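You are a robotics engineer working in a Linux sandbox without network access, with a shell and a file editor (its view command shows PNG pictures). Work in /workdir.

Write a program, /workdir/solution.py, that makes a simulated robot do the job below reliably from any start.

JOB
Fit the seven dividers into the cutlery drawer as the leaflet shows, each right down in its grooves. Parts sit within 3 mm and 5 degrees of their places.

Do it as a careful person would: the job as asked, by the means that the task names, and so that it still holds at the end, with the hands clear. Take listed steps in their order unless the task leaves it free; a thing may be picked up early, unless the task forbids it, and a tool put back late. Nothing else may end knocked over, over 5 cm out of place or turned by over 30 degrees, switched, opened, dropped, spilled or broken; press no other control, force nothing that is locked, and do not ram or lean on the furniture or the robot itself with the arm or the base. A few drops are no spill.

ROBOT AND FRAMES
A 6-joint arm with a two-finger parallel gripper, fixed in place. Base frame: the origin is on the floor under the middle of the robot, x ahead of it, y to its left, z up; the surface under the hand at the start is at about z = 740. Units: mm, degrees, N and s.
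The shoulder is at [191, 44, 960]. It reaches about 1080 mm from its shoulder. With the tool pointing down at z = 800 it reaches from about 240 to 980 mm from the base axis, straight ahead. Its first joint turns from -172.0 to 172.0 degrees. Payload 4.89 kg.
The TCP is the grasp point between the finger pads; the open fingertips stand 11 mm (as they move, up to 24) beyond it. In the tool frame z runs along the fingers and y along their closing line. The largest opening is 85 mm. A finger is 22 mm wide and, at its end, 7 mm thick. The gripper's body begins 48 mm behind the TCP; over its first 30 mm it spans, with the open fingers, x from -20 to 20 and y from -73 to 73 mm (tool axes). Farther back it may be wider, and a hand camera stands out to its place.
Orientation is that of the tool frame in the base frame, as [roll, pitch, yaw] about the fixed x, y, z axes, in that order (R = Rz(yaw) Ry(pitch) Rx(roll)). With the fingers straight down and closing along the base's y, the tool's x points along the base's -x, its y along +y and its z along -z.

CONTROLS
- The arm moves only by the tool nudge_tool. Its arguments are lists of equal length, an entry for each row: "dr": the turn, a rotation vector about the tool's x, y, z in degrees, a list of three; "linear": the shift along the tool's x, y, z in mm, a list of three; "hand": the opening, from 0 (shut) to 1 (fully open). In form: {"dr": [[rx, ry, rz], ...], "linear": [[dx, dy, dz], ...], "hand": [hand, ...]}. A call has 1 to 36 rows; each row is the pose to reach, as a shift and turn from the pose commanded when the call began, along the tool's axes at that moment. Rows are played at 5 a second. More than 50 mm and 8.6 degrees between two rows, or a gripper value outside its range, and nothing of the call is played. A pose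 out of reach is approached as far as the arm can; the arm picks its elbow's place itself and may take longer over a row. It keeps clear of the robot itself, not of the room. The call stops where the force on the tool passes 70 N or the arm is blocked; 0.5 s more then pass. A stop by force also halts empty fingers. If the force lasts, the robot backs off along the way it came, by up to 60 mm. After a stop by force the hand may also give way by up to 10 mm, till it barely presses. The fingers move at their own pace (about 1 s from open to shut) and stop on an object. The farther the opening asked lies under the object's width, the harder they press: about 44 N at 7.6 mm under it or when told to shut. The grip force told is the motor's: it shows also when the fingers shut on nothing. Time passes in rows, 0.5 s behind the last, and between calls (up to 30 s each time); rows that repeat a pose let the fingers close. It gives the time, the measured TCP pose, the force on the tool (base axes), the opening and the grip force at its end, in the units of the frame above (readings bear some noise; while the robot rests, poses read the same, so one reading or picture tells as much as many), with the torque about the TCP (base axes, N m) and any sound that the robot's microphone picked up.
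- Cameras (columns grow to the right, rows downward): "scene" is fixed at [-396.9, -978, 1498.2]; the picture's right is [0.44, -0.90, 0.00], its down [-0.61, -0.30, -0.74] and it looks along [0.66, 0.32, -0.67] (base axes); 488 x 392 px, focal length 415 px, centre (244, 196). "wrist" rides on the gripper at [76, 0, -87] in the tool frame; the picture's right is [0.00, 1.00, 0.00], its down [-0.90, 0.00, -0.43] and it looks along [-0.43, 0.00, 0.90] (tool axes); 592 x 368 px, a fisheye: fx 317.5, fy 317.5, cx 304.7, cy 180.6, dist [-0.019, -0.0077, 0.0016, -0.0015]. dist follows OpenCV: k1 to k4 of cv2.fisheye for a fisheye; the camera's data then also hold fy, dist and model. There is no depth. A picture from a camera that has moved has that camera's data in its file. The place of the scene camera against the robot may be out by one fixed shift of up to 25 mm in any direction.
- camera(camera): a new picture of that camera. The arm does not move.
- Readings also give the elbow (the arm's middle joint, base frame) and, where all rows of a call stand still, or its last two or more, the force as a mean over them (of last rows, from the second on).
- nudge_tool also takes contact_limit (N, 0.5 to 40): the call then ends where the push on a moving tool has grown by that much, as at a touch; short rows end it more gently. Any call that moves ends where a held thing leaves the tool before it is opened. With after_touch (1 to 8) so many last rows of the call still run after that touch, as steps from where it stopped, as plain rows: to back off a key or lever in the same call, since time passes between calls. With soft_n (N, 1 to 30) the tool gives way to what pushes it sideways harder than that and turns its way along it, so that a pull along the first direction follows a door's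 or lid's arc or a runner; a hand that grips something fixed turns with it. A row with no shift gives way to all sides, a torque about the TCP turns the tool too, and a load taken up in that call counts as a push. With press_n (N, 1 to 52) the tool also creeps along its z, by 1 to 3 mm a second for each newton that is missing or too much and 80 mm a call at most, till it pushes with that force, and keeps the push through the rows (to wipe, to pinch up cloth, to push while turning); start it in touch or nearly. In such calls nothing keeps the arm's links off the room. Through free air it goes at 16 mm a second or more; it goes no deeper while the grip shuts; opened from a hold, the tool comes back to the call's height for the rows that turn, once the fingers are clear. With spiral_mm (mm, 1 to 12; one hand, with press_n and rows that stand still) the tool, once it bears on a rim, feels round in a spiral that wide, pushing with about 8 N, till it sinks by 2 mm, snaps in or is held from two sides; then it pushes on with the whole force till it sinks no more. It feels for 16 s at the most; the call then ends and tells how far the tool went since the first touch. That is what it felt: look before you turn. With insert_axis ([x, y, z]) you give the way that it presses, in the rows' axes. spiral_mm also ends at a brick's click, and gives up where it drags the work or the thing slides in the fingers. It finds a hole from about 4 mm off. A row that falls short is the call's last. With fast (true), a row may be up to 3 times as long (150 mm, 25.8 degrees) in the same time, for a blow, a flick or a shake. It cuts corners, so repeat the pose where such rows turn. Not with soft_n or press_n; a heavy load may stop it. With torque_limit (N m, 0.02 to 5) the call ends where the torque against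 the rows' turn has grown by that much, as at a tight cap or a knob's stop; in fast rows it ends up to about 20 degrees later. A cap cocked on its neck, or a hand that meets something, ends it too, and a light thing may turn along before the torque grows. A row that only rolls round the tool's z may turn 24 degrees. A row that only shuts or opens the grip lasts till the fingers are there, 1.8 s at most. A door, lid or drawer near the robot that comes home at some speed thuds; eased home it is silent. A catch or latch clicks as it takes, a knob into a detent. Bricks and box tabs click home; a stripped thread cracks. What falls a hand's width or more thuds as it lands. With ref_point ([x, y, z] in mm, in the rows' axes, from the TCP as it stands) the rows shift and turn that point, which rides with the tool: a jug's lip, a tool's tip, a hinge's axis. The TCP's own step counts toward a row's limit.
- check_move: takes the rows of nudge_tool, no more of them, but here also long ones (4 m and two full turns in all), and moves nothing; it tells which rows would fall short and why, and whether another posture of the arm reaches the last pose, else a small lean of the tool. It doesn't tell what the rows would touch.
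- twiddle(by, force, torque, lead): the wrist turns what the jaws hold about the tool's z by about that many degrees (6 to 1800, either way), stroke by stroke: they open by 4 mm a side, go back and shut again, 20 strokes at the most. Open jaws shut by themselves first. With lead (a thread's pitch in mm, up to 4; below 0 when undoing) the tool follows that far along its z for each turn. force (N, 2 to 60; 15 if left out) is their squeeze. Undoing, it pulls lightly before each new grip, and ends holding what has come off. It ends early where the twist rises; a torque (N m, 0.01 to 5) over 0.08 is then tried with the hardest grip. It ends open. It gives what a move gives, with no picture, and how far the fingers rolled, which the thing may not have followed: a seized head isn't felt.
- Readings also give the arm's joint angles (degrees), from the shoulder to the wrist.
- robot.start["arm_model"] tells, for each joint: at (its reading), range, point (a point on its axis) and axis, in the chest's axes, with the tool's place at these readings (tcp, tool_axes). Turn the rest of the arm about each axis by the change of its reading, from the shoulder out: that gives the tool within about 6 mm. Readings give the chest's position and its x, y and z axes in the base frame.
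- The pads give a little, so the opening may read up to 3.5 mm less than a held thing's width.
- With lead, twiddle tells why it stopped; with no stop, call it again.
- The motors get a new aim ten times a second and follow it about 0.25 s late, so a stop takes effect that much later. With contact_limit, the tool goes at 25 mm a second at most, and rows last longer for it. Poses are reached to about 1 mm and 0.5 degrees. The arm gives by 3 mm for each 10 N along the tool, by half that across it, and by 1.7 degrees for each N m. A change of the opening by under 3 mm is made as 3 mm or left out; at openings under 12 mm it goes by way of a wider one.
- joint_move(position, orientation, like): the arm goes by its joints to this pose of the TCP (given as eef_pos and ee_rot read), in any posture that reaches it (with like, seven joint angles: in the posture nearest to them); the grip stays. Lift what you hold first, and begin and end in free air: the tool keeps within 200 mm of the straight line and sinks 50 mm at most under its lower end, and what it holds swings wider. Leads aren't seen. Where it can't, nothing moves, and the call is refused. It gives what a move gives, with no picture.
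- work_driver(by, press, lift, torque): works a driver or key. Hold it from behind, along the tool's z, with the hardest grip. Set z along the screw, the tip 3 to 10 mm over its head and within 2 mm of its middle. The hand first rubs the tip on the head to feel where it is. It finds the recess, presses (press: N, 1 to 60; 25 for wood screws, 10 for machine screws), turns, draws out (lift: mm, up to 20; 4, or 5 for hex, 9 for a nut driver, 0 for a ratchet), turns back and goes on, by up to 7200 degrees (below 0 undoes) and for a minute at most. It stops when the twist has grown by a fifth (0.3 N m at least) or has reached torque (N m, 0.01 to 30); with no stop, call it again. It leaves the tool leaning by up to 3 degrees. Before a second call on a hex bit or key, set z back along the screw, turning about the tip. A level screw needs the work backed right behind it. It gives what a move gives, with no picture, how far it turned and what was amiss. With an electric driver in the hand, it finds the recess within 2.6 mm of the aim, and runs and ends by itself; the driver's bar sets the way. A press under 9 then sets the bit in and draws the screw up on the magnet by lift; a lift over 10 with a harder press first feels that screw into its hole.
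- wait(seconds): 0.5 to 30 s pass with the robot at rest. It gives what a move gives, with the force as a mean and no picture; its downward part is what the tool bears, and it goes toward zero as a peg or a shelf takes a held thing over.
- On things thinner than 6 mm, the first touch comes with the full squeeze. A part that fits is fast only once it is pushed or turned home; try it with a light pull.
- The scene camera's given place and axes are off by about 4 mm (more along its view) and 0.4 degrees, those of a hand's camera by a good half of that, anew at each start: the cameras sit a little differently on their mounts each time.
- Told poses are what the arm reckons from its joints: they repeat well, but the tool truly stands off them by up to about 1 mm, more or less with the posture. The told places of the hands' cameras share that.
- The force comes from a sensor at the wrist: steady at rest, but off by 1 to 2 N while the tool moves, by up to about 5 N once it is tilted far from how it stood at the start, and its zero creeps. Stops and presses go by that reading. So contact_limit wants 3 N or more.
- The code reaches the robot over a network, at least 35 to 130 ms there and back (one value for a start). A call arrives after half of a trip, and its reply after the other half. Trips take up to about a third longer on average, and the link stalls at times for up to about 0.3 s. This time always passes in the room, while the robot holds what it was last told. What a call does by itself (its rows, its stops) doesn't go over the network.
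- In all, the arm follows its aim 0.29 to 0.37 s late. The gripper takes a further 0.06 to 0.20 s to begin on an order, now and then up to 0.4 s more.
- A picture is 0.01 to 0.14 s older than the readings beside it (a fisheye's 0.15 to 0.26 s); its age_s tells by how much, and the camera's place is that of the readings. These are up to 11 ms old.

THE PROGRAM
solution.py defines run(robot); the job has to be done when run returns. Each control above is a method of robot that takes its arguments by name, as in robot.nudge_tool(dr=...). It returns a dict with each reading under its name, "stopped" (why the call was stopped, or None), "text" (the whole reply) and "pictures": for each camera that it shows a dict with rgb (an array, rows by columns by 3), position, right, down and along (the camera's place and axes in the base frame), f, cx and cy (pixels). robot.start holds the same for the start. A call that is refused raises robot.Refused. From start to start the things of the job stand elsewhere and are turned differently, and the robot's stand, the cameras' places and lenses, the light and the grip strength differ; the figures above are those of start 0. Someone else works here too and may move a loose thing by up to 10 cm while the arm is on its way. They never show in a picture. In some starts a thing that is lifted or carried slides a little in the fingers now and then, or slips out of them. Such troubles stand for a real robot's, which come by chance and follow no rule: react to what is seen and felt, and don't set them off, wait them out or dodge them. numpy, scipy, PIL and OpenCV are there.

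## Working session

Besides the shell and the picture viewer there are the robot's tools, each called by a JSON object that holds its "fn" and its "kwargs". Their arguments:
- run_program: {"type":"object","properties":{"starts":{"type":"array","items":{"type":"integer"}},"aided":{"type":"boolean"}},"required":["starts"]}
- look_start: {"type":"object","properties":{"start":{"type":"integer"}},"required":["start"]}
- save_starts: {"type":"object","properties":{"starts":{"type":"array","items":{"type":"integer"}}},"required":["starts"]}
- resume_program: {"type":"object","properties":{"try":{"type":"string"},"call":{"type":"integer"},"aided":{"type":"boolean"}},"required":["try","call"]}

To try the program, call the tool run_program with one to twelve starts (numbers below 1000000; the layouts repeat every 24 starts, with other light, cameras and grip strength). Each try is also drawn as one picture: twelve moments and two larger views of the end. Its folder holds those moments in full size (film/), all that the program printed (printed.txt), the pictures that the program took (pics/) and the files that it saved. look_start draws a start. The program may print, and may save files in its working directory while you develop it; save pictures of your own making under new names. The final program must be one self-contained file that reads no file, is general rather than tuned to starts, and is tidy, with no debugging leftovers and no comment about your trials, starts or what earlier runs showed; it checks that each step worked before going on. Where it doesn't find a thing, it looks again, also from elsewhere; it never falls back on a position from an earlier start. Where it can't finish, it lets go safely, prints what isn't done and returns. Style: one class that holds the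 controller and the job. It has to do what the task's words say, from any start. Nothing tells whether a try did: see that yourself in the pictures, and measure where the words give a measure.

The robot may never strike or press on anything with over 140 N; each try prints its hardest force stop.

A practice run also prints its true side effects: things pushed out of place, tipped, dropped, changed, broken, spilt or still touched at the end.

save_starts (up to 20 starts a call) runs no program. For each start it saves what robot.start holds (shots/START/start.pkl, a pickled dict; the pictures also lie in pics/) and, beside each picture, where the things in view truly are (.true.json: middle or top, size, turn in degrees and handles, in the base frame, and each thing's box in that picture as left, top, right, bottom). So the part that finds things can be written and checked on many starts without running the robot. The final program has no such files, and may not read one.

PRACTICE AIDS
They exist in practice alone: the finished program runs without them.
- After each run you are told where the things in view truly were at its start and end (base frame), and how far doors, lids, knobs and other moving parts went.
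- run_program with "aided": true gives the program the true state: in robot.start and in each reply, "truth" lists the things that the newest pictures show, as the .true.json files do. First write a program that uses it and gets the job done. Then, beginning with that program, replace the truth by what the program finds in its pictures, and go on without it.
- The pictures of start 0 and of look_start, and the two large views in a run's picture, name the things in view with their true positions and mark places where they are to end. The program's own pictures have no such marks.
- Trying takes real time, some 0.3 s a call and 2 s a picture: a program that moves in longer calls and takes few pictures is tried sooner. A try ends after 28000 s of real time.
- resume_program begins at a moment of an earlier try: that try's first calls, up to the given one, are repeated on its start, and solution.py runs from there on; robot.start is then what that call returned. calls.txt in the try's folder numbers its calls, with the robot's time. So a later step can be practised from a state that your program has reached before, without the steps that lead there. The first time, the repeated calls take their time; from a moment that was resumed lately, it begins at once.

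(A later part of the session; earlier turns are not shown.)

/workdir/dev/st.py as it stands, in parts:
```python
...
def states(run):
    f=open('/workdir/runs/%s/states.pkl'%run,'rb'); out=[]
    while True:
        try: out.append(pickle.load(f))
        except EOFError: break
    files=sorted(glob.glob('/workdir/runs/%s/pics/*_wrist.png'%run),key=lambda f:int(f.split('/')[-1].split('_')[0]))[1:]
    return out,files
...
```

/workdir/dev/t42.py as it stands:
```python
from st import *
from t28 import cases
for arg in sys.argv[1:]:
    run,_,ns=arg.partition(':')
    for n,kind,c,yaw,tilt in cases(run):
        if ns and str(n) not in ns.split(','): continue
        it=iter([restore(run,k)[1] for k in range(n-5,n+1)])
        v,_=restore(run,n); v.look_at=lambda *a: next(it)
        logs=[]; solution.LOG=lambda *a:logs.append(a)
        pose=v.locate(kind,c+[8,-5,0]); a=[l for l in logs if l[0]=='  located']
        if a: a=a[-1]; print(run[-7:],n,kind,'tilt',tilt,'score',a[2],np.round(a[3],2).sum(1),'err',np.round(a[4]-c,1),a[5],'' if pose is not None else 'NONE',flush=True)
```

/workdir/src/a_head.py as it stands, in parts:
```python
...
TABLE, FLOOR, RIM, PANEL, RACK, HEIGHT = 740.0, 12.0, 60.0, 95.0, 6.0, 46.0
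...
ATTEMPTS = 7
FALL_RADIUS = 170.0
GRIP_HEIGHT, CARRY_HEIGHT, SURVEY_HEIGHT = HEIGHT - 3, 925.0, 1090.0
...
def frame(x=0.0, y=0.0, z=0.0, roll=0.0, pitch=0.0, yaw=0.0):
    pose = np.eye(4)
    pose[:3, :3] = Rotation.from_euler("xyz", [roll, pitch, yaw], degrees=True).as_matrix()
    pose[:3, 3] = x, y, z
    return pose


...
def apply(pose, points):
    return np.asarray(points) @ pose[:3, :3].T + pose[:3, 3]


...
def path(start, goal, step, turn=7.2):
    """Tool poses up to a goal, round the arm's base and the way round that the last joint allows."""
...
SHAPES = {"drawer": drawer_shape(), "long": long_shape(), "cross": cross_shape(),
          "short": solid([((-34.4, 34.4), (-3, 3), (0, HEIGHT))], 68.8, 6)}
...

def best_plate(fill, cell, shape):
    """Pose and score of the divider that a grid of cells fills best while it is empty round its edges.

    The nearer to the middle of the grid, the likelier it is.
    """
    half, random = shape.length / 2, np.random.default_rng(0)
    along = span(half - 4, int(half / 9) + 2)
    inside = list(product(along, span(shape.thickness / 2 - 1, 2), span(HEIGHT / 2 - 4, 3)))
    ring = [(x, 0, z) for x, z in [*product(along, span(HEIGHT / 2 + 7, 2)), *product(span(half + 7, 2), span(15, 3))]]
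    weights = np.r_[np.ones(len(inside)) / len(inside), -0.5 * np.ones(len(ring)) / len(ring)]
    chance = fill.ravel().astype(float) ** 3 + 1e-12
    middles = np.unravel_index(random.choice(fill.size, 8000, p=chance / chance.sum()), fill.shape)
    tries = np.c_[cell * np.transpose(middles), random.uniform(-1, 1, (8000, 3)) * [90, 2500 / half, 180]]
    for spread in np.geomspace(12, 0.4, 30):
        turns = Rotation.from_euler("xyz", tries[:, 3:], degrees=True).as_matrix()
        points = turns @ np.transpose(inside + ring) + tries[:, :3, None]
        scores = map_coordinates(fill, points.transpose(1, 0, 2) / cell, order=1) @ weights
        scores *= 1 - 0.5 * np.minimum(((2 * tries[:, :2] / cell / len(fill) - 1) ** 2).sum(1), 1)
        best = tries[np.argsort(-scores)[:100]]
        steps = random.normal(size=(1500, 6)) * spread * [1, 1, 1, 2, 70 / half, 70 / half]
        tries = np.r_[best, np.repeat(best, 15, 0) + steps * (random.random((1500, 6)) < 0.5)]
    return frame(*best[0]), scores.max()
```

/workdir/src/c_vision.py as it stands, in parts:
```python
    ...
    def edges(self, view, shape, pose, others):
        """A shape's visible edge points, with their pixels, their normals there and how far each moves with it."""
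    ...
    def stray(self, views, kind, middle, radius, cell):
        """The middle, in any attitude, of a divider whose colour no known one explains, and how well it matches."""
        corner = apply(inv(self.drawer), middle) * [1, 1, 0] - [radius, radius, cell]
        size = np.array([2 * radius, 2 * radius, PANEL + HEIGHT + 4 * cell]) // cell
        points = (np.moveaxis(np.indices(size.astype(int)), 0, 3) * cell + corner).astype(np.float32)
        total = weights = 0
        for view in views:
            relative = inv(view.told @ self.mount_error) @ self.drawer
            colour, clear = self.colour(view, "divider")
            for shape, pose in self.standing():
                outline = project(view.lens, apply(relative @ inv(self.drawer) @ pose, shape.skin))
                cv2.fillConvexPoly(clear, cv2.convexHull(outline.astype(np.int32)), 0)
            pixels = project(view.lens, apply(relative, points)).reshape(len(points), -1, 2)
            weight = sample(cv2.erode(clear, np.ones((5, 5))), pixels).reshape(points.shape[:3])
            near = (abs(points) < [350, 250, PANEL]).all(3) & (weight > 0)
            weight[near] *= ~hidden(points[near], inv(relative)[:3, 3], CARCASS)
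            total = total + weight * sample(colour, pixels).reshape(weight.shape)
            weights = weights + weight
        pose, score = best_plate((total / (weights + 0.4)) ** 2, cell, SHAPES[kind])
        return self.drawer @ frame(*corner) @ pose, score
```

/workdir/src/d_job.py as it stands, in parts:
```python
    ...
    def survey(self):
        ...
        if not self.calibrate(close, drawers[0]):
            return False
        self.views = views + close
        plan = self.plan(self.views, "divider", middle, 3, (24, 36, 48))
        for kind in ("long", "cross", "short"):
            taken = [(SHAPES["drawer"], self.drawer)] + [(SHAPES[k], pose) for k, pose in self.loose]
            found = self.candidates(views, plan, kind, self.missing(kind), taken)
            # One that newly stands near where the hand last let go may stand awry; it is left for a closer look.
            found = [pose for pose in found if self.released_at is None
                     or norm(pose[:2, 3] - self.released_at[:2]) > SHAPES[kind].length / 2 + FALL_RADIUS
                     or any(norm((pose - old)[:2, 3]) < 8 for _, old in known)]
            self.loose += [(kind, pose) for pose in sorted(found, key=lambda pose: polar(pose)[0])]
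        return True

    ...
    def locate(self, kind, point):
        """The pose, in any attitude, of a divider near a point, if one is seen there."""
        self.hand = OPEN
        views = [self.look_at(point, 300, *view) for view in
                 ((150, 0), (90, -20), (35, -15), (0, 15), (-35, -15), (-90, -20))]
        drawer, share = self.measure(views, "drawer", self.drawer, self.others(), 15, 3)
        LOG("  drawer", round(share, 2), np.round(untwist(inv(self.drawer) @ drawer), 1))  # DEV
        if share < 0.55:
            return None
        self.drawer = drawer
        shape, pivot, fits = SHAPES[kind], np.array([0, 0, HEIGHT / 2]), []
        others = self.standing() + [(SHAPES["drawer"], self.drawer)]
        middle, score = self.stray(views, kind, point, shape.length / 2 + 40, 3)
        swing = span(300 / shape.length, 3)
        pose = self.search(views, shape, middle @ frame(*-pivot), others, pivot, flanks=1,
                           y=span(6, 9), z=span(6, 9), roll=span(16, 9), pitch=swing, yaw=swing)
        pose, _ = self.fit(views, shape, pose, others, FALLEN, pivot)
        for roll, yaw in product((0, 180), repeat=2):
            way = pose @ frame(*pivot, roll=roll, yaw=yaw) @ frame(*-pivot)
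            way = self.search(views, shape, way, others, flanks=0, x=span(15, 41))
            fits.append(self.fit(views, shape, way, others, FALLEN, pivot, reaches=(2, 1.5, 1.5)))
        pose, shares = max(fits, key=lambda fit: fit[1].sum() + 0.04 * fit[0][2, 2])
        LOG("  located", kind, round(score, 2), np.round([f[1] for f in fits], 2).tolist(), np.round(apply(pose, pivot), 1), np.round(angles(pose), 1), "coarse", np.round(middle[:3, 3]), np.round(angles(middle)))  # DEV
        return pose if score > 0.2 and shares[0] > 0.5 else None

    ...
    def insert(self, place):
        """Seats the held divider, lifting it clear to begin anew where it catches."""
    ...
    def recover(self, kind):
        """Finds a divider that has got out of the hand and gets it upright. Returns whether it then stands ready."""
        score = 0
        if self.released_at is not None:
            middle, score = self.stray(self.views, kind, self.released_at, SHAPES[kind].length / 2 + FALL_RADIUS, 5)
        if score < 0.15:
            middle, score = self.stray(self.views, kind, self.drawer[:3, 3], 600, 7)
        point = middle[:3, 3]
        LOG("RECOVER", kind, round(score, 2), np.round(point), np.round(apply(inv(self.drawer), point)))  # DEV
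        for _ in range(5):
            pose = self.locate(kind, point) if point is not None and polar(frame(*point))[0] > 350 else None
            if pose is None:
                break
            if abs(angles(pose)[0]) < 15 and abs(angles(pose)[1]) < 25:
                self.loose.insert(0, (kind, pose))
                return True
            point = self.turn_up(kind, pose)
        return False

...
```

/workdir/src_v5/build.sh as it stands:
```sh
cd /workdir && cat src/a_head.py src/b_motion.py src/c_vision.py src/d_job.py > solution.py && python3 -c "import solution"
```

View /tmp/a.png

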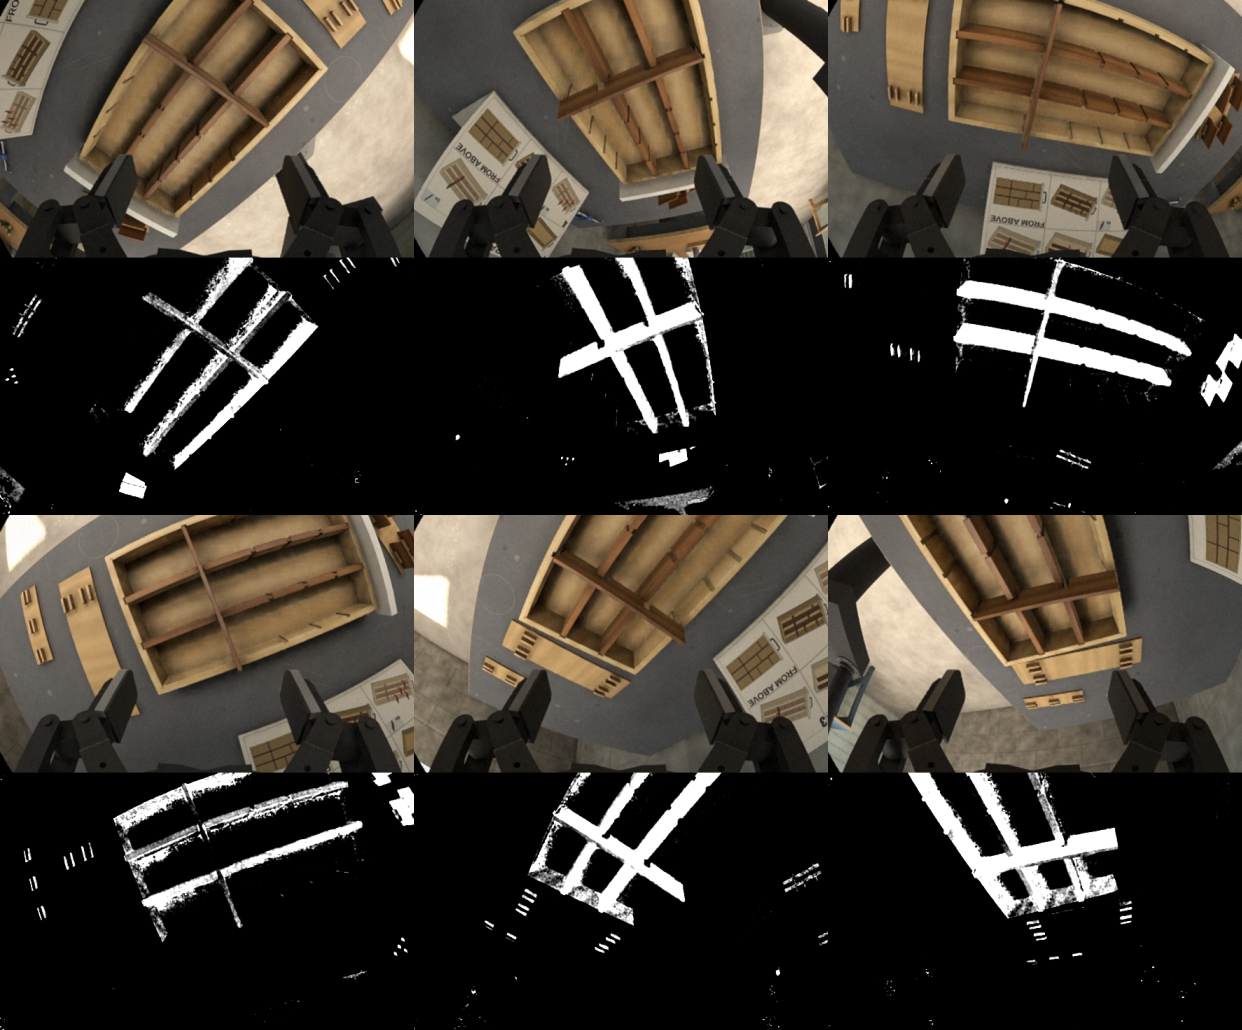

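```bash
cd /workdir && python3 - <<'E'
p='src/a_head.py'; s=open(p).read()
old='''        scores *= 1 - 0.5 * np.minimum(((2 * tries[:, :2] / cell / len(fill) - 1) ** 2).sum(1), 1)
'''
new='''        scores *= norm(tries[:, :2] - cell * len(fill) / 2, axis=1) < radius
'''
assert old in s; s=s.replace(old,new)
s=s.replace('''fills best while it is empty round its edges.

    The nearer to the middle of the grid, the likelier it is.
    """''','''fills best while it is empty round its edges.

    Its middle lies within a radius of the grid's.
    """''')
s=s.replace('def best_plate(fill, cell, shape):','def best_plate(fill, cell, shape, radius):')
open(p,'w').write(s)
p='src/c_vision.py'; s=open(p).read()
old='''        corner = apply(inv(self.drawer), middle) * [1, 1, 0] - [radius, radius, cell]
        size = np.array([2 * radius, 2 * radius, PANEL + HEIGHT + 4 * cell]) // cell
'''
new='''        half = radius + SHAPES[kind].length / 2
        corner = apply(inv(self.drawer), middle) * [1, 1, 0] - [half, half, cell]
        size = np.array([2 * half, 2 * half, PANEL + HEIGHT + 4 * cell]) // cell
'''
assert old in s; s=s.replace(old,new)
s=s.replace('cell, SHAPES[kind])\n        return self.drawer @ frame(*corner)','cell, SHAPES[kind], radius)\n        return self.drawer @ frame(*corner)')
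open(p,'w').write(s)
p='src/d_job.py'; s=open(p).read()
s=s.replace('self.stray(views, kind, point, shape.length / 2 + 40, 3)','self.stray(views, kind, point, 60, 3)')
s=s.replace('self.released_at, SHAPES[kind].length / 2 + FALL_RADIUS, 5)','self.released_at, FALL_RADIUS, 5)')
s=s.replace('self.stray(self.views, kind, self.drawer[:3, 3], 600, 7)','self.stray(self.views, kind, self.drawer[:3, 3], 560, 7)')
open(p,'w').write(s)
E
sh src/build.sh; cd dev; export OMP_NUM_THREADS=1; (python3 t42.py 032_start12 032_start19 > /tmp/o1.txt 2>&1 & python3 t42.py 032_start23 > /tmp/o2.txt 2>&1; wait); cat /tmp/o1.txt /tmp/o2.txt; cd ..; python3 - <<'E'
import glob,re,numpy as np
# distance between release point and where the fallen part was found
import sys; sys.path.insert(0,'dev')
from st import *
for f in sorted(glob.glob('runs/0[23][2-5]_start*/log.txt')):
    run=f.split('/')[1]; n=0; seen=False
    try: S,_=states(run)
    except Exception: continue
    o=[]
    for l in open(f):
        if l.startswith('  pic '): n=int(l.split()[1])
        if l.startswith('====='): seen=False
        if l.startswith('RECOVER') and not seen and n<=len(S):
            seen=True
            p=np.array([float(x) for x in re.findall(r'\[([^\]]*)\]',l)[0].split()])
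            r=S[n-1].get('released_at')
            if r is not None: o.append('%s%.0f'%(l.split()[1][0],norm((p-r)[:2])))
    if o: print(run,*o)
E
```

```text
start12 44 long tilt 102.0 score 0.71 [1.74 1.35 1.67 1.36] err [-0.2 -0.4 -0.9] [102.    9.7 -84. ] 
start12 50 long tilt 90.0 score 0.62 [1.65 1.35 1.75 1.35] err [-1.3 -0.1 -0.2] [ 89.9   0.  134.9] 
start12 56 long tilt 0.0 score 0.43 [1.79 1.34 1.75 1.29] err [-1.3 -0.7 -0.5] [  0.3  -0.1 135. ] 
start12 110 cross tilt 10.0 score 0.33 [1.65 1.65 1.4  1.4 ] err [-1.  -0.3 -0.8] [  0.3   9.6 135.6] 
start12 131 cross tilt 10.0 score 0.34 [1.72 1.72 1.37 1.37] err [-1.  -0.2 -0.5] [  0.5   9.6 135.7] 
start19 44 long tilt 0.0 score 0.52 [1.39 1.76 1.35 1.69] err [ 0.6 -0.4 -0.4] [ -0.   -0.1 -45.7] 
start19 75 cross tilt 91.0 score 0.73 [1.31 1.31 1.62 1.62] err [1.3 0.2 0.1] [-91.2   4.6  -2.7] 
start19 81 cross tilt 90.0 score 0.7 [1.79 1.79 1.43 1.44] err [ 0.7 -0.6 -0.1] [-89.7   0.1  -1. ] 
start19 87 cross tilt 0.0 score 0.45 [1.71 1.71 1.41 1.41] err [ 0.6  0.1 -0.6] [-0.1  0.2 -1. ] 
start19 143 short tilt 90.0 score 0.68 [1.44 1.44 1.45 1.44] err [ 0.9 -1.2 -0.8] [87.6 52.3 86.5] 
start19 164 short tilt 90.0 score 0.69 [1.39 1.39 1.39 1.39] err [ 1.1 -1.4 -1.3] [-88.  -52.9 -93.1] 
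start19 185 short tilt 90.0 score 0.68 [1.37 1.37 1.37 1.37] err [ 1.1 -1.6 -1.1] [ 92.5 -53.2 -93.2] 
start23 44 long tilt 0.0 score 0.5 [1.25 1.73 1.2  1.66] err [ 0.8 -0.1  0. ] [  0.2  -0.  -90.9] 
start23 75 cross tilt 94.0 score 0.69 [1.26 1.27 1.69 1.69] err [0.  0.1 0.1] [-93.9   1.  141. ] 
start23 81 cross tilt 90.0 score 0.69 [1.67 1.67 1.26 1.26] err [0.2 0.3 0.2] [ 90.2   0.  138.4] 
start23 87 cross tilt 0.0 score 0.46 [1.65 1.66 1.26 1.27] err [ 0.6  0.3 -0.2] [  0.2  -0.1 -42.2] 
start23 118 short tilt 90.0 score 0.79 [1.77 1.77 1.77 1.77] err [ 0.2  0.2 -0.4] [ 89.8  -0.4 -63.7] 
start23 124 short tilt 90.0 score 0.84 [1.66 1.66 1.66 1.66] err [1.  0.6 0. ] [-89.9   0.4 -42. ] 
start23 130 short tilt 0.0 score 0.52 [1.77 1.77 1.77 1.77] err [ 0.7  0.6 -0.2] [ -0.3  -0.1 137.7] 
start23 152 short tilt 0.0 score 0.52 [1.75 1.75 1.75 1.75] err [0.4 0.5 0. ] [ -0.3  -0.4 -42.4] 
start23 174 short tilt 0.0 score 0.52 [1.74 1.73 1.74 1.74] err [ 0.7  0.7 -0.3] [ -0.3   0.3 137.7] 
024_start1 l70 c88 s42
024_start18 l34
024_start6 c89 s32
024_start9 l10 c112 s188 s111
025_start139 l6 c79
025_start144 s60
025_start146 s61
032_start12 l92 c77
032_start19 l41 c57 s55
032_start23 l60 c109 s51
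032_start5 l96 s25
```

```bash
cd /workdir && sed -i 's/^FALL_RADIUS = 170.0/FALL_RADIUS = 200.0/' src/a_head.py && sed -i 's|> SHAPES\[kind\].length / 2 + FALL_RADIUS|> FALL_RADIUS|' src/d_job.py && python3 - <<'E'
p='/workdir/src/d_job.py'; s=open(p).read()
old='''if self.released_at is None
                     or norm(pose[:2, 3] - self.released_at[:2]) > FALL_RADIUS
                     or any(norm((pose - old)[:2, 3]) < 8 for _, old in known)]'''
new='''if any(norm((pose - old)[:2, 3]) < 8 for _, old in known)
                     or self.released_at is None or norm(pose[:2, 3] - self.released_at[:2]) > FALL_RADIUS]'''
assert old in s; open(p,'w').write(s.replace(old,new))
E
sh src/build.sh && grep -v '# DEV$' solution.py | awk 'length>120' ; cat dev/sum.py | head -40
```

```text
import sys,glob,re
# short digest of the logs of one run number
def vec(l,k=0):
    return [float(x) for x in re.findall(r'\[([^\]]*)\]',l)[k].split()]
for d in sorted(glob.glob('/workdir/runs/%s_*'%sys.argv[1])):
    o=d.split('_')[-1][5:]+':'
    try: L=open(d+'/log.txt').read().split('\n')
    except FileNotFoundError: print(o,'no log'); continue
    pic=0
    for l in L:
        w=l.split()
        if l.startswith('====='): o+=' |%s'%w[1][0].upper()
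        elif l.startswith('  pic '): pic=w[1]
        elif l.startswith('calibrated'): o+=' cal%.2f'%min(vec(l,-1))
        elif l.startswith('     ') and w[1]!='0': o+=' w'+w[0] if w[1] in ('1.0','1.2') else '+'
        elif l.startswith('  seated'):
            v=vec(l,-1)
            if abs(float(w[1]))>1.8: o+=' s'+w[1]
            if max(map(abs,v))>1.6: o+=' sh(%.1f %.1f)'%(v[0],v[1])
        elif l.startswith('  held'):
            v=vec(l)
            if max(map(abs,[v[0],v[2],v[4]]))>1.4 or min(float(w[1]),float(w[2]))<.45: o+=' held@%s(%s %s x%.1f z%.1f p%.1f)'%(pic,w[1],w[2],v[0],v[2],v[4])
        elif l.startswith('  drawer moved'):
            v=vec(l)
            if max(map(abs,v))>1.5: o+=' drawer(%.1f %.1f %.1f)'%(v[0],v[1],v[5])
        elif l.startswith('  check'):
            if vec(l)[0]<.55 or max(map(abs,vec(l,1)))>1.7: o+=' chk@%s'%pic+re.sub(r'\s+',' ',l[7:])
        elif l.startswith('  off'):
            v=vec(l)
            if max(map(abs,v[:3]))>1.3 or max(map(abs,v[3:]))>.5: o+=' off@%s'%pic
        elif l[:1].isupper(): o+=' <'+l[:60]+'>'
    print(o)
```

{"fn": "run_program", "kwargs": {"starts": [148,149,150,151,152,153,154,155,156,157,158,159]}}

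```text
start 148: the program ran to its end; ended at 591 s after 327 calls; force stops 0; side effects: none; picture: runs/033_start148/film.png
truly, at the start (base frame, mm): cutlery drawer middle [247.0, -558.0, 787.0], turned 43.0 degrees; long divider middle [74.0, -823.0, 769.0], turned -49.0 degrees; long divider middle [38.0, -855.0, 769.0], turned -49.0 degrees; cross divider middle [-62.0, -869.0, 769.0], turned -134.0 degrees; short divider middle [435.0, -209.0, 769.0], turned -154.0 degrees; short divider middle [483.0, -308.0, 769.0], turned -154.0 degrees; short divider middle [387.0, -233.0, 769.0], turned -154.0 degrees; short divider middle [434.0, -332.0, 769.0], turned -154.0 degrees; divider rack middle [435.0, -271.0, 749.0], turned -154.0 degrees
truly, at the end (base frame, mm): cutlery drawer middle [247.0, -558.0, 787.0], turned 43.0 degrees; long divider middle [241.0, -512.0, 775.0], turned 43.0 degrees; long divider middle [292.0, -566.0, 775.0], turned 43.0 degrees; cross divider middle [316.0, -491.0, 775.0], turned -137.0 degrees; short divider middle [209.0, -493.0, 775.0], turned -137.0 degrees; short divider middle [222.0, -682.0, 775.0], turned -137.0 degrees; short divider middle [121.0, -575.0, 775.0], turned -136.0 degrees; short divider middle [215.0, -586.0, 775.0], turned -136.0 degrees; leaflet middle [532.0, -818.0, 873.0], turned -138.0 degrees

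start 149: the program ran to its end; ended at 571 s after 325 calls; force stops 0; side effects: none; picture: runs/033_start149/film.png
truly, at the start (base frame, mm): cutlery drawer middle [403.0, -572.0, 787.0], turned -130.0 degrees; long divider middle [222.0, -803.0, 769.0], turned -47.0 degrees; long divider middle [187.0, -835.0, 769.0], turned -47.0 degrees; cross divider middle [102.0, -889.0, 769.0], turned -137.0 degrees; short divider middle [702.0, -334.0, 769.0], turned -146.0 degrees; short divider middle [763.0, -426.0, 769.0], turned -146.0 degrees; short divider middle [657.0, -364.0, 769.0], turned -146.0 degrees; short divider middle [718.0, -456.0, 769.0], turned -146.0 degrees
truly, at the end (base frame, mm): cutlery drawer middle [403.0, -572.0, 787.0], turned -130.0 degrees; long divider middle [414.0, -617.0, 775.0], turned -130.0 degrees; long divider middle [358.0, -570.0, 775.0], turned -130.0 degrees; cross divider middle [341.0, -646.0, 775.0], turned -130.0 degrees; short divider middle [449.0, -632.0, 775.0], turned -129.0 degrees; short divider middle [413.0, -446.0, 775.0], turned -130.0 degrees; short divider middle [525.0, -540.0, 775.0], turned -129.0 degrees; short divider middle [430.0, -539.0, 775.0], turned -130.0 degrees; divider rack middle [710.0, -395.0, 749.0], turned -146.0 degrees

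start 150: the program ran to its end; ended at 568 s after 323 calls; force stops 0; side effects: none; picture: runs/033_start150/film.png
truly, at the start (base frame, mm): cutlery drawer middle [245.0, -590.0, 787.0], turned -129.0 degrees; long divider middle [153.0, -889.0, 769.0], turned -44.0 degrees; long divider middle [120.0, -923.0, 769.0], turned -44.0 degrees; cross divider middle [12.0, -917.0, 769.0], turned -135.0 degrees; short divider middle [491.0, -318.0, 769.0], turned -123.0 degrees; short divider middle [583.0, -378.0, 769.0], turned -123.0 degrees; short divider middle [462.0, -363.0, 769.0], turned -123.0 degrees; short divider middle [554.0, -423.0, 769.0], turned -123.0 degrees; divider rack middle [523.0, -371.0, 749.0], turned -123.0 degrees
truly, at the end (base frame, mm): cutlery drawer middle [245.0, -590.0, 787.0], turned -129.0 degrees; long divider middle [257.0, -633.0, 775.0], turned -129.0 degrees; long divider middle [200.0, -586.0, 775.0], turned -129.0 degrees; cross divider middle [183.0, -663.0, 775.0], turned -130.0 degrees; short divider middle [368.0, -556.0, 775.0], turned -129.0 degrees; short divider middle [273.0, -556.0, 775.0], turned -130.0 degrees; short divider middle [291.0, -649.0, 775.0], turned -129.0 degrees; short divider middle [254.0, -462.0, 775.0], turned -129.0 degrees; divider rack middle [523.0, -371.0, 749.0], turned -123.0 degrees

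start 151: the program ran to its end; ended at 586 s after 325 calls; force stops 0; side effects: none; picture: runs/033_start151/film.png
truly, at the start (base frame, mm): cutlery drawer middle [282.0, -456.0, 787.0], turned -135.0 degrees; long divider middle [126.0, -727.0, 769.0], turned -46.0 degrees; long divider middle [91.0, -761.0, 769.0], turned -46.0 degrees; cross divider middle [-19.0, -838.0, 769.0], turned -165.0 degrees; short divider middle [565.0, -264.0, 769.0], turned -142.0 degrees; short divider middle [633.0, -350.0, 769.0], turned -142.0 degrees; short divider middle [522.0, -297.0, 769.0], turned -142.0 degrees; short divider middle [591.0, -383.0, 769.0], turned -142.0 degrees; divider rack middle [109.0, -744.0, 749.0], turned -136.0 degrees
truly, at the end (base frame, mm): cutlery drawer middle [282.0, -456.0, 787.0], turned -135.0 degrees; long divider middle [289.0, -501.0, 775.0], turned -135.0 degrees; long divider middle [237.0, -449.0, 775.0], turned -135.0 degrees; cross divider middle [214.0, -525.0, 775.0], turned -135.0 degrees; short divider middle [322.0, -519.0, 775.0], turned -135.0 degrees; short divider middle [304.0, -331.0, 775.0], turned -135.0 degrees; short divider middle [407.0, -434.0, 775.0], turned -135.0 degrees; short divider middle [313.0, -426.0, 775.0], turned -135.0 degrees; divider rack middle [577.0, -324.0, 749.0], turned -142.0 degrees

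start 152: the program ran to its end; ended at 561 s after 331 calls; force stops 0; side effects: none; picture: runs/033_start152/film.png
truly, at the start (base frame, mm): cutlery drawer middle [443.0, -649.0, 787.0], turned -140.0 degrees; long divider middle [230.0, -848.0, 769.0], turned -45.0 degrees; long divider middle [196.0, -882.0, 769.0], turned -45.0 degrees; cross divider middle [187.0, -990.0, 769.0], turned -126.0 degrees; short divider middle [661.0, -293.0, 769.0], turned -130.0 degrees; short divider middle [745.0, -364.0, 769.0], turned -130.0 degrees; short divider middle [626.0, -334.0, 769.0], turned -130.0 degrees; short divider middle [710.0, -405.0, 769.0], turned -130.0 degrees
truly, at the end (base frame, mm): cutlery drawer middle [443.0, -649.0, 787.0], turned -140.0 degrees; long divider middle [447.0, -694.0, 775.0], turned -140.0 degrees; long divider middle [400.0, -637.0, 775.0], turned -140.0 degrees; cross divider middle [369.0, -710.0, 775.0], turned -140.0 degrees; short divider middle [478.0, -716.0, 775.0], turned -140.0 degrees; short divider middle [477.0, -526.0, 775.0], turned -140.0 degrees; short divider middle [570.0, -638.0, 775.0], turned -140.0 degrees; short divider middle [477.0, -621.0, 775.0], turned -140.0 degrees; divider rack middle [686.0, -349.0, 749.0], turned -130.0 degrees; leaflet middle [715.0, -779.0, 873.0], turned -133.0 degrees

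start 153: the program ran to its end; ended at 601 s after 333 calls; force stops 0; side effects: none; picture: runs/033_start153/film.png
truly, at the start (base frame, mm): cutlery drawer middle [283.0, -670.0, 787.0], turned -125.0 degrees; long divider middle [65.0, -870.0, 769.0], turned -51.0 degrees; long divider middle [28.0, -901.0, 769.0], turned -51.0 degrees; cross divider middle [-105.0, -917.0, 769.0], turned -141.0 degrees; short divider middle [500.0, -389.0, 769.0], turned -139.0 degrees; short divider middle [571.0, -472.0, 769.0], turned -139.0 degrees; short divider middle [459.0, -424.0, 769.0], turned -139.0 degrees; short divider middle [530.0, -507.0, 769.0], turned -139.0 degrees; divider rack middle [47.0, -885.0, 749.0], turned -141.0 degrees; divider rack middle [-105.0, -917.0, 749.0], turned -141.0 degrees
truly, at the end (base frame, mm): cutlery drawer middle [283.0, -670.0, 787.0], turned -125.0 degrees; long divider middle [298.0, -712.0, 775.0], turned -125.0 degrees; long divider middle [238.0, -669.0, 775.0], turned -125.0 degrees; cross divider middle [227.0, -747.0, 775.0], turned -125.0 degrees; short divider middle [333.0, -725.0, 775.0], turned -126.0 degrees; short divider middle [283.0, -542.0, 775.0], turned -125.0 degrees; short divider middle [403.0, -627.0, 775.0], turned -125.0 degrees; short divider middle [308.0, -633.0, 775.0], turned -125.0 degrees; divider rack middle [515.0, -448.0, 749.0], turned -139.0 degrees

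start 154: the program ran to its end; ended at 623 s after 336 calls; force stops 0; side effects: none; picture: runs/033_start154/film.png
truly, at the start (base frame, mm): cutlery drawer middle [345.0, -627.0, 787.0], turned 41.0 degrees; long divider middle [147.0, -833.0, 769.0], turned -46.0 degrees; long divider middle [112.0, -866.0, 769.0], turned -46.0 degrees; cross divider middle [-52.0, -859.0, 769.0], turned -104.0 degrees; short divider middle [603.0, -321.0, 769.0], turned -165.0 degrees; short divider middle [632.0, -427.0, 769.0], turned -165.0 degrees; short divider middle [551.0, -335.0, 769.0], turned -165.0 degrees; short divider middle [579.0, -441.0, 769.0], turned -165.0 degrees; divider rack middle [-52.0, -859.0, 749.0], turned -104.0 degrees; divider rack middle [129.0, -850.0, 749.0], turned -136.0 degrees
truly, at the end (base frame, mm): cutlery drawer middle [345.0, -627.0, 787.0], turned 41.0 degrees; long divider middle [341.0, -581.0, 775.0], turned 41.0 degrees; long divider middle [389.0, -637.0, 775.0], turned 41.0 degrees; cross divider middle [419.0, -565.0, 775.0], turned -139.0 degrees; short divider middle [310.0, -560.0, 775.0], turned -139.0 degrees; short divider middle [313.0, -750.0, 775.0], turned -140.0 degrees; short divider middle [218.0, -639.0, 775.0], turned -139.0 degrees; short divider middle [311.0, -655.0, 775.0], turned -139.0 degrees; leaflet middle [549.0, -862.0, 873.0], turned -140.0 degrees; divider rack middle [130.0, -850.0, 749.0], turned -136.0 degrees

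start 155: the program ran to its end; ended at 949 s after 472 calls; force stops 0; side effects: none; picture: runs/033_start155/film.png
truly, at the start (base frame, mm): cutlery drawer middle [298.0, -647.0, 787.0], turned -133.0 degrees; long divider middle [108.0, -852.0, 769.0], turned -44.0 degrees; long divider middle [74.0, -886.0, 769.0], turned -44.0 degrees; cross divider middle [-10.0, -915.0, 769.0], turned -132.0 degrees; short divider middle [536.0, -304.0, 769.0], turned -151.0 degrees; short divider middle [589.0, -400.0, 769.0], turned -151.0 degrees; short divider middle [489.0, -330.0, 769.0], turned -151.0 degrees; short divider middle [542.0, -426.0, 769.0], turned -151.0 degrees
truly, at the end (base frame, mm): cutlery drawer middle [298.0, -647.0, 787.0], turned -133.0 degrees; long divider middle [307.0, -691.0, 775.0], turned -133.0 degrees; long divider middle [254.0, -641.0, 775.0], turned -133.0 degrees; cross divider middle [232.0, -717.0, 775.0], turned -133.0 degrees; short divider middle [341.0, -709.0, 775.0], turned -134.0 degrees; short divider middle [316.0, -521.0, 775.0], turned -133.0 degrees; short divider middle [423.0, -622.0, 775.0], turned -133.0 degrees; short divider middle [328.0, -615.0, 775.0], turned -134.0 degrees; divider rack middle [539.0, -365.0, 749.0], turned -151.0 degrees

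start 156: the program ran to its end; ended at 589 s after 342 calls; force stops 0; side effects: none; picture: runs/033_start156/film.png
truly, at the start (base frame, mm): cutlery drawer middle [385.0, -528.0, 787.0], turned -135.0 degrees; long divider middle [169.0, -754.0, 769.0], turned -49.0 degrees; long divider middle [133.0, -785.0, 769.0], turned -49.0 degrees; cross divider middle [-22.0, -793.0, 769.0], turned -140.0 degrees; short divider middle [570.0, -234.0, 769.0], turned -111.0 degrees; short divider middle [672.0, -273.0, 769.0], turned -111.0 degrees; short divider middle [550.0, -284.0, 769.0], turned -111.0 degrees; short divider middle [653.0, -324.0, 769.0], turned -111.0 degrees; divider rack middle [151.0, -770.0, 749.0], turned -139.0 degrees; divider rack middle [-22.0, -793.0, 749.0], turned -140.0 degrees
truly, at the end (base frame, mm): cutlery drawer middle [385.0, -528.0, 787.0], turned -135.0 degrees; long divider middle [392.0, -573.0, 775.0], turned -136.0 degrees; long divider middle [341.0, -520.0, 775.0], turned -135.0 degrees; cross divider middle [317.0, -596.0, 775.0], turned -135.0 degrees; short divider middle [510.0, -508.0, 775.0], turned -135.0 degrees; short divider middle [417.0, -498.0, 775.0], turned -136.0 degrees; short divider middle [425.0, -592.0, 775.0], turned -135.0 degrees; short divider middle [408.0, -403.0, 775.0], turned -135.0 degrees; divider rack middle [611.0, -279.0, 749.0], turned -111.0 degrees

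start 157: the program ran to its end; ended at 574 s after 336 calls; force stops 0; side effects: none; picture: runs/033_start157/film.png
truly, at the start (base frame, mm): cutlery drawer middle [347.0, -593.0, 787.0], turned -147.0 degrees; long divider middle [101.0, -786.0, 769.0], turned -46.0 degrees; long divider middle [66.0, -820.0, 769.0], turned -46.0 degrees; cross divider middle [8.0, -932.0, 769.0], turned -164.0 degrees; short divider middle [512.0, -216.0, 769.0], turned -152.0 degrees; short divider middle [563.0, -313.0, 769.0], turned -152.0 degrees; short divider middle [465.0, -241.0, 769.0], turned -152.0 degrees; short divider middle [515.0, -338.0, 769.0], turned -152.0 degrees; divider rack middle [514.0, -277.0, 749.0], turned -152.0 degrees
truly, at the end (base frame, mm): cutlery drawer middle [347.0, -593.0, 787.0], turned -147.0 degrees; long divider middle [345.0, -638.0, 775.0], turned -147.0 degrees; long divider middle [304.0, -576.0, 775.0], turned -147.0 degrees; cross divider middle [266.0, -645.0, 775.0], turned -147.0 degrees; short divider middle [373.0, -662.0, 775.0], turned -147.0 degrees; short divider middle [393.0, -475.0, 775.0], turned -147.0 degrees; short divider middle [474.0, -597.0, 775.0], turned -147.0 degrees; short divider middle [383.0, -568.0, 775.0], turned -147.0 degrees; divider rack middle [508.0, -280.0, 749.0], turned -154.0 degrees

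start 158: the program ran to its end; ended at 592 s after 328 calls; force stops 0; side effects: none; picture: runs/033_start158/film.png
truly, at the start (base frame, mm): cutlery drawer middle [238.0, -582.0, 787.0], turned -141.0 degrees; long divider middle [90.0, -834.0, 769.0], turned -48.0 degrees; long divider middle [54.0, -866.0, 769.0], turned -48.0 degrees; cross divider middle [-108.0, -864.0, 769.0], turned -168.0 degrees; short divider middle [535.0, -325.0, 769.0], turned -158.0 degrees; short divider middle [576.0, -427.0, 769.0], turned -158.0 degrees; short divider middle [485.0, -345.0, 769.0], turned -158.0 degrees; short divider middle [526.0, -447.0, 769.0], turned -158.0 degrees; divider rack middle [530.0, -386.0, 749.0], turned -158.0 degrees
truly, at the end (base frame, mm): cutlery drawer middle [238.0, -582.0, 787.0], turned -141.0 degrees; long divider middle [241.0, -627.0, 775.0], turned -141.0 degrees; long divider middle [194.0, -570.0, 775.0], turned -141.0 degrees; cross divider middle [162.0, -642.0, 775.0], turned -141.0 degrees; short divider middle [271.0, -650.0, 775.0], turned -142.0 degrees; short divider middle [273.0, -460.0, 775.0], turned -142.0 degrees; short divider middle [365.0, -575.0, 775.0], turned -142.0 degrees; short divider middle [273.0, -556.0, 775.0], turned -141.0 degrees; divider rack middle [530.0, -386.0, 749.0], turned -158.0 degrees

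start 159: the program ran to its end; ended at 579 s after 326 calls; force stops 0; side effects: none; picture: runs/033_start159/film.png
truly, at the start (base frame, mm): cutlery drawer middle [330.0, -654.0, 787.0], turned -135.0 degrees; long divider middle [161.0, -872.0, 769.0], turned -47.0 degrees; long divider middle [126.0, -905.0, 769.0], turned -47.0 degrees; cross divider middle [63.0, -1005.0, 769.0], turned -159.0 degrees; short divider middle [532.0, -358.0, 769.0], turned -127.0 degrees; short divider middle [619.0, -425.0, 769.0], turned -127.0 degrees; short divider middle [499.0, -401.0, 769.0], turned -127.0 degrees; short divider middle [586.0, -468.0, 769.0], turned -127.0 degrees; divider rack middle [559.0, -413.0, 749.0], turned -127.0 degrees
truly, at the end (base frame, mm): cutlery drawer middle [330.0, -654.0, 787.0], turned -135.0 degrees; long divider middle [338.0, -698.0, 775.0], turned -135.0 degrees; long divider middle [286.0, -646.0, 775.0], turned -135.0 degrees; cross divider middle [262.0, -722.0, 775.0], turned -135.0 degrees; short divider middle [456.0, -632.0, 775.0], turned -135.0 degrees; short divider middle [361.0, -622.0, 775.0], turned -135.0 degrees; short divider middle [371.0, -717.0, 775.0], turned -135.0 degrees; short divider middle [351.0, -528.0, 775.0], turned -135.0 degrees; divider rack middle [559.0, -413.0, 749.0], turned -127.0 degrees
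```

```bash
cd /workdir && ls runs/033_start148; cat runs/033_start*/printed.txt | head; python3 dev/sum.py 033 | cut -c1-900
```

```text
calls.txt
film
film.png
log.txt
pics
printed.txt
solution.py
states.pkl
148: cal0.92 |L |L held@24(0.66 0.67 x0.1 z-3.0 p0.1) |C held@32(0.93 0.44 x-0.6 z-0.0 p-0.5) |S |S w45 |S held@52(0.89 0.85 x-0.1 z-9.3 p0.0) w43 |S held@57(0.78 0.31 x-1.7 z-0.0 p-0.0) |F
149: cal0.91 |L w45 |L w45 |C |S |S held@47(0.61 0.92 x-0.6 z-3.1 p-0.2) |S w41 |S |F
150: cal0.88 |L w45 |L w45 |C held@30(0.98 0.89 x0.1 z-0.6 p-1.9) |S |S |S |S w45 |F
151: cal0.89 |L w45 |L held@24(0.74 0.88 x0.0 z-3.9 p-0.1) w45 |C held@31(0.91 0.89 x-0.0 z0.6 p-3.8) |S held@39(0.88 0.85 x0.0 z-3.2 p-0.0) w45 |S w45 |S held@52(0.76 0.69 x0.0 z-2.4 p-0.3) w43 |S w45 |F
152: cal0.89 |L w45++ w43+ |L w41 |C |S |S |S |S |F chk@68 [0.89 0. ] [-1.5 -0.2 1.1 -1.5 0.2 2.2]
153: cal0.80 |L w45 w41 sh(-1.7 -1.5) |L w45 |C |S w45+ |S w43 |S w43 |S w49 w45+ w43 w38 |F
154: cal0.89 |L w43 |L |C |S w45 |S w45 |S held@52(0.79 0.92 x-0.1 z-3.6 p0.0) held@53(0.76 0.92 x0.1 z-5.1 p-0.5) w43 |S held@57(0.74 0.54 x-1.9 z-0.1 p-0.0) w43 |F
155: cal0.86 |L held@16(0.44 0.95 x0.0 z-0.0 p0.0) w45 w43 w41+ w38 w32 w26 <INSERT FAILED> held@19(0.69 0.77 x0.1 z0.1 p-5.7) w41 w38 w26 w23++ w20++ <INSERT FAILED> held@21(0.67 0.54 x-1.0 z0.1 p-5.7) w38+ w32 w26 w23++ w20++ <INSERT FAILED> <PUT BACK> <STOP stopped in row 14: the force on the tool changed by as > <AGAIN> off@22 cal0.85 chk@37 [0. 0.] [ 0. -0.1 0.2 0. -0.1 0.2] <RECOVER long 0.58 [ 107. -854.  762.] [254.   1.  22.]> drawer(0.2 2.3 0.1) w45 w43+ w38 sh(0.7 2.9) |L held@52(0.65 0.9 x-1.5 z-0.0 p0.1) w45 w43 w41 w38 sh(0.3 2.0) |C held@62(0.48 0.67 x0.0 z-0.0 p-2.3) w45 |S drawer(1.4 2.2 0.1) w45 w43 |S w43 |S held@80(0.59 0.92 x1.7 z0.2 p0.0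) w45 w43 |S w43 |F
156: cal0.91 |L w45 |L w45 |C held@32(0.9 0.89 x0.1 z-0.1 p-3.6) w47 |S w43 |S w45 |S held@51(0.91 0.92 x-0.1 z-16.4 p-0.1) <TAKE FAILED True True> <PUT BACK> <STOP stopped in row 14: the force on the tool changed by as > held@55(0.86 0.92 x-0.0 z-7.5 p-0.7) w45 |S |F
157: cal0.85 |L w47 sh(2.1 1.0) |L |C |S w45 |S |S w45 chk@55 [0.91 0.94] [-0.5 -0.4 1.1 -0.5 -0.5 1.9] |S held@57(0.69 0.38 x-0.9 z-0.0 p-0.0) <STOP stopped in row 5: the held thing left the tool; the com> <TAKE FAILED True False> |F
158: cal0.86 |L w45 w43 sh(1.8 0.8) |L w45 |C w45 |S w45 |S w45 |S |S |F
159: cal0.87 |L w45 |L w45+ w43 |C |S |S w45 |S |S |F
```

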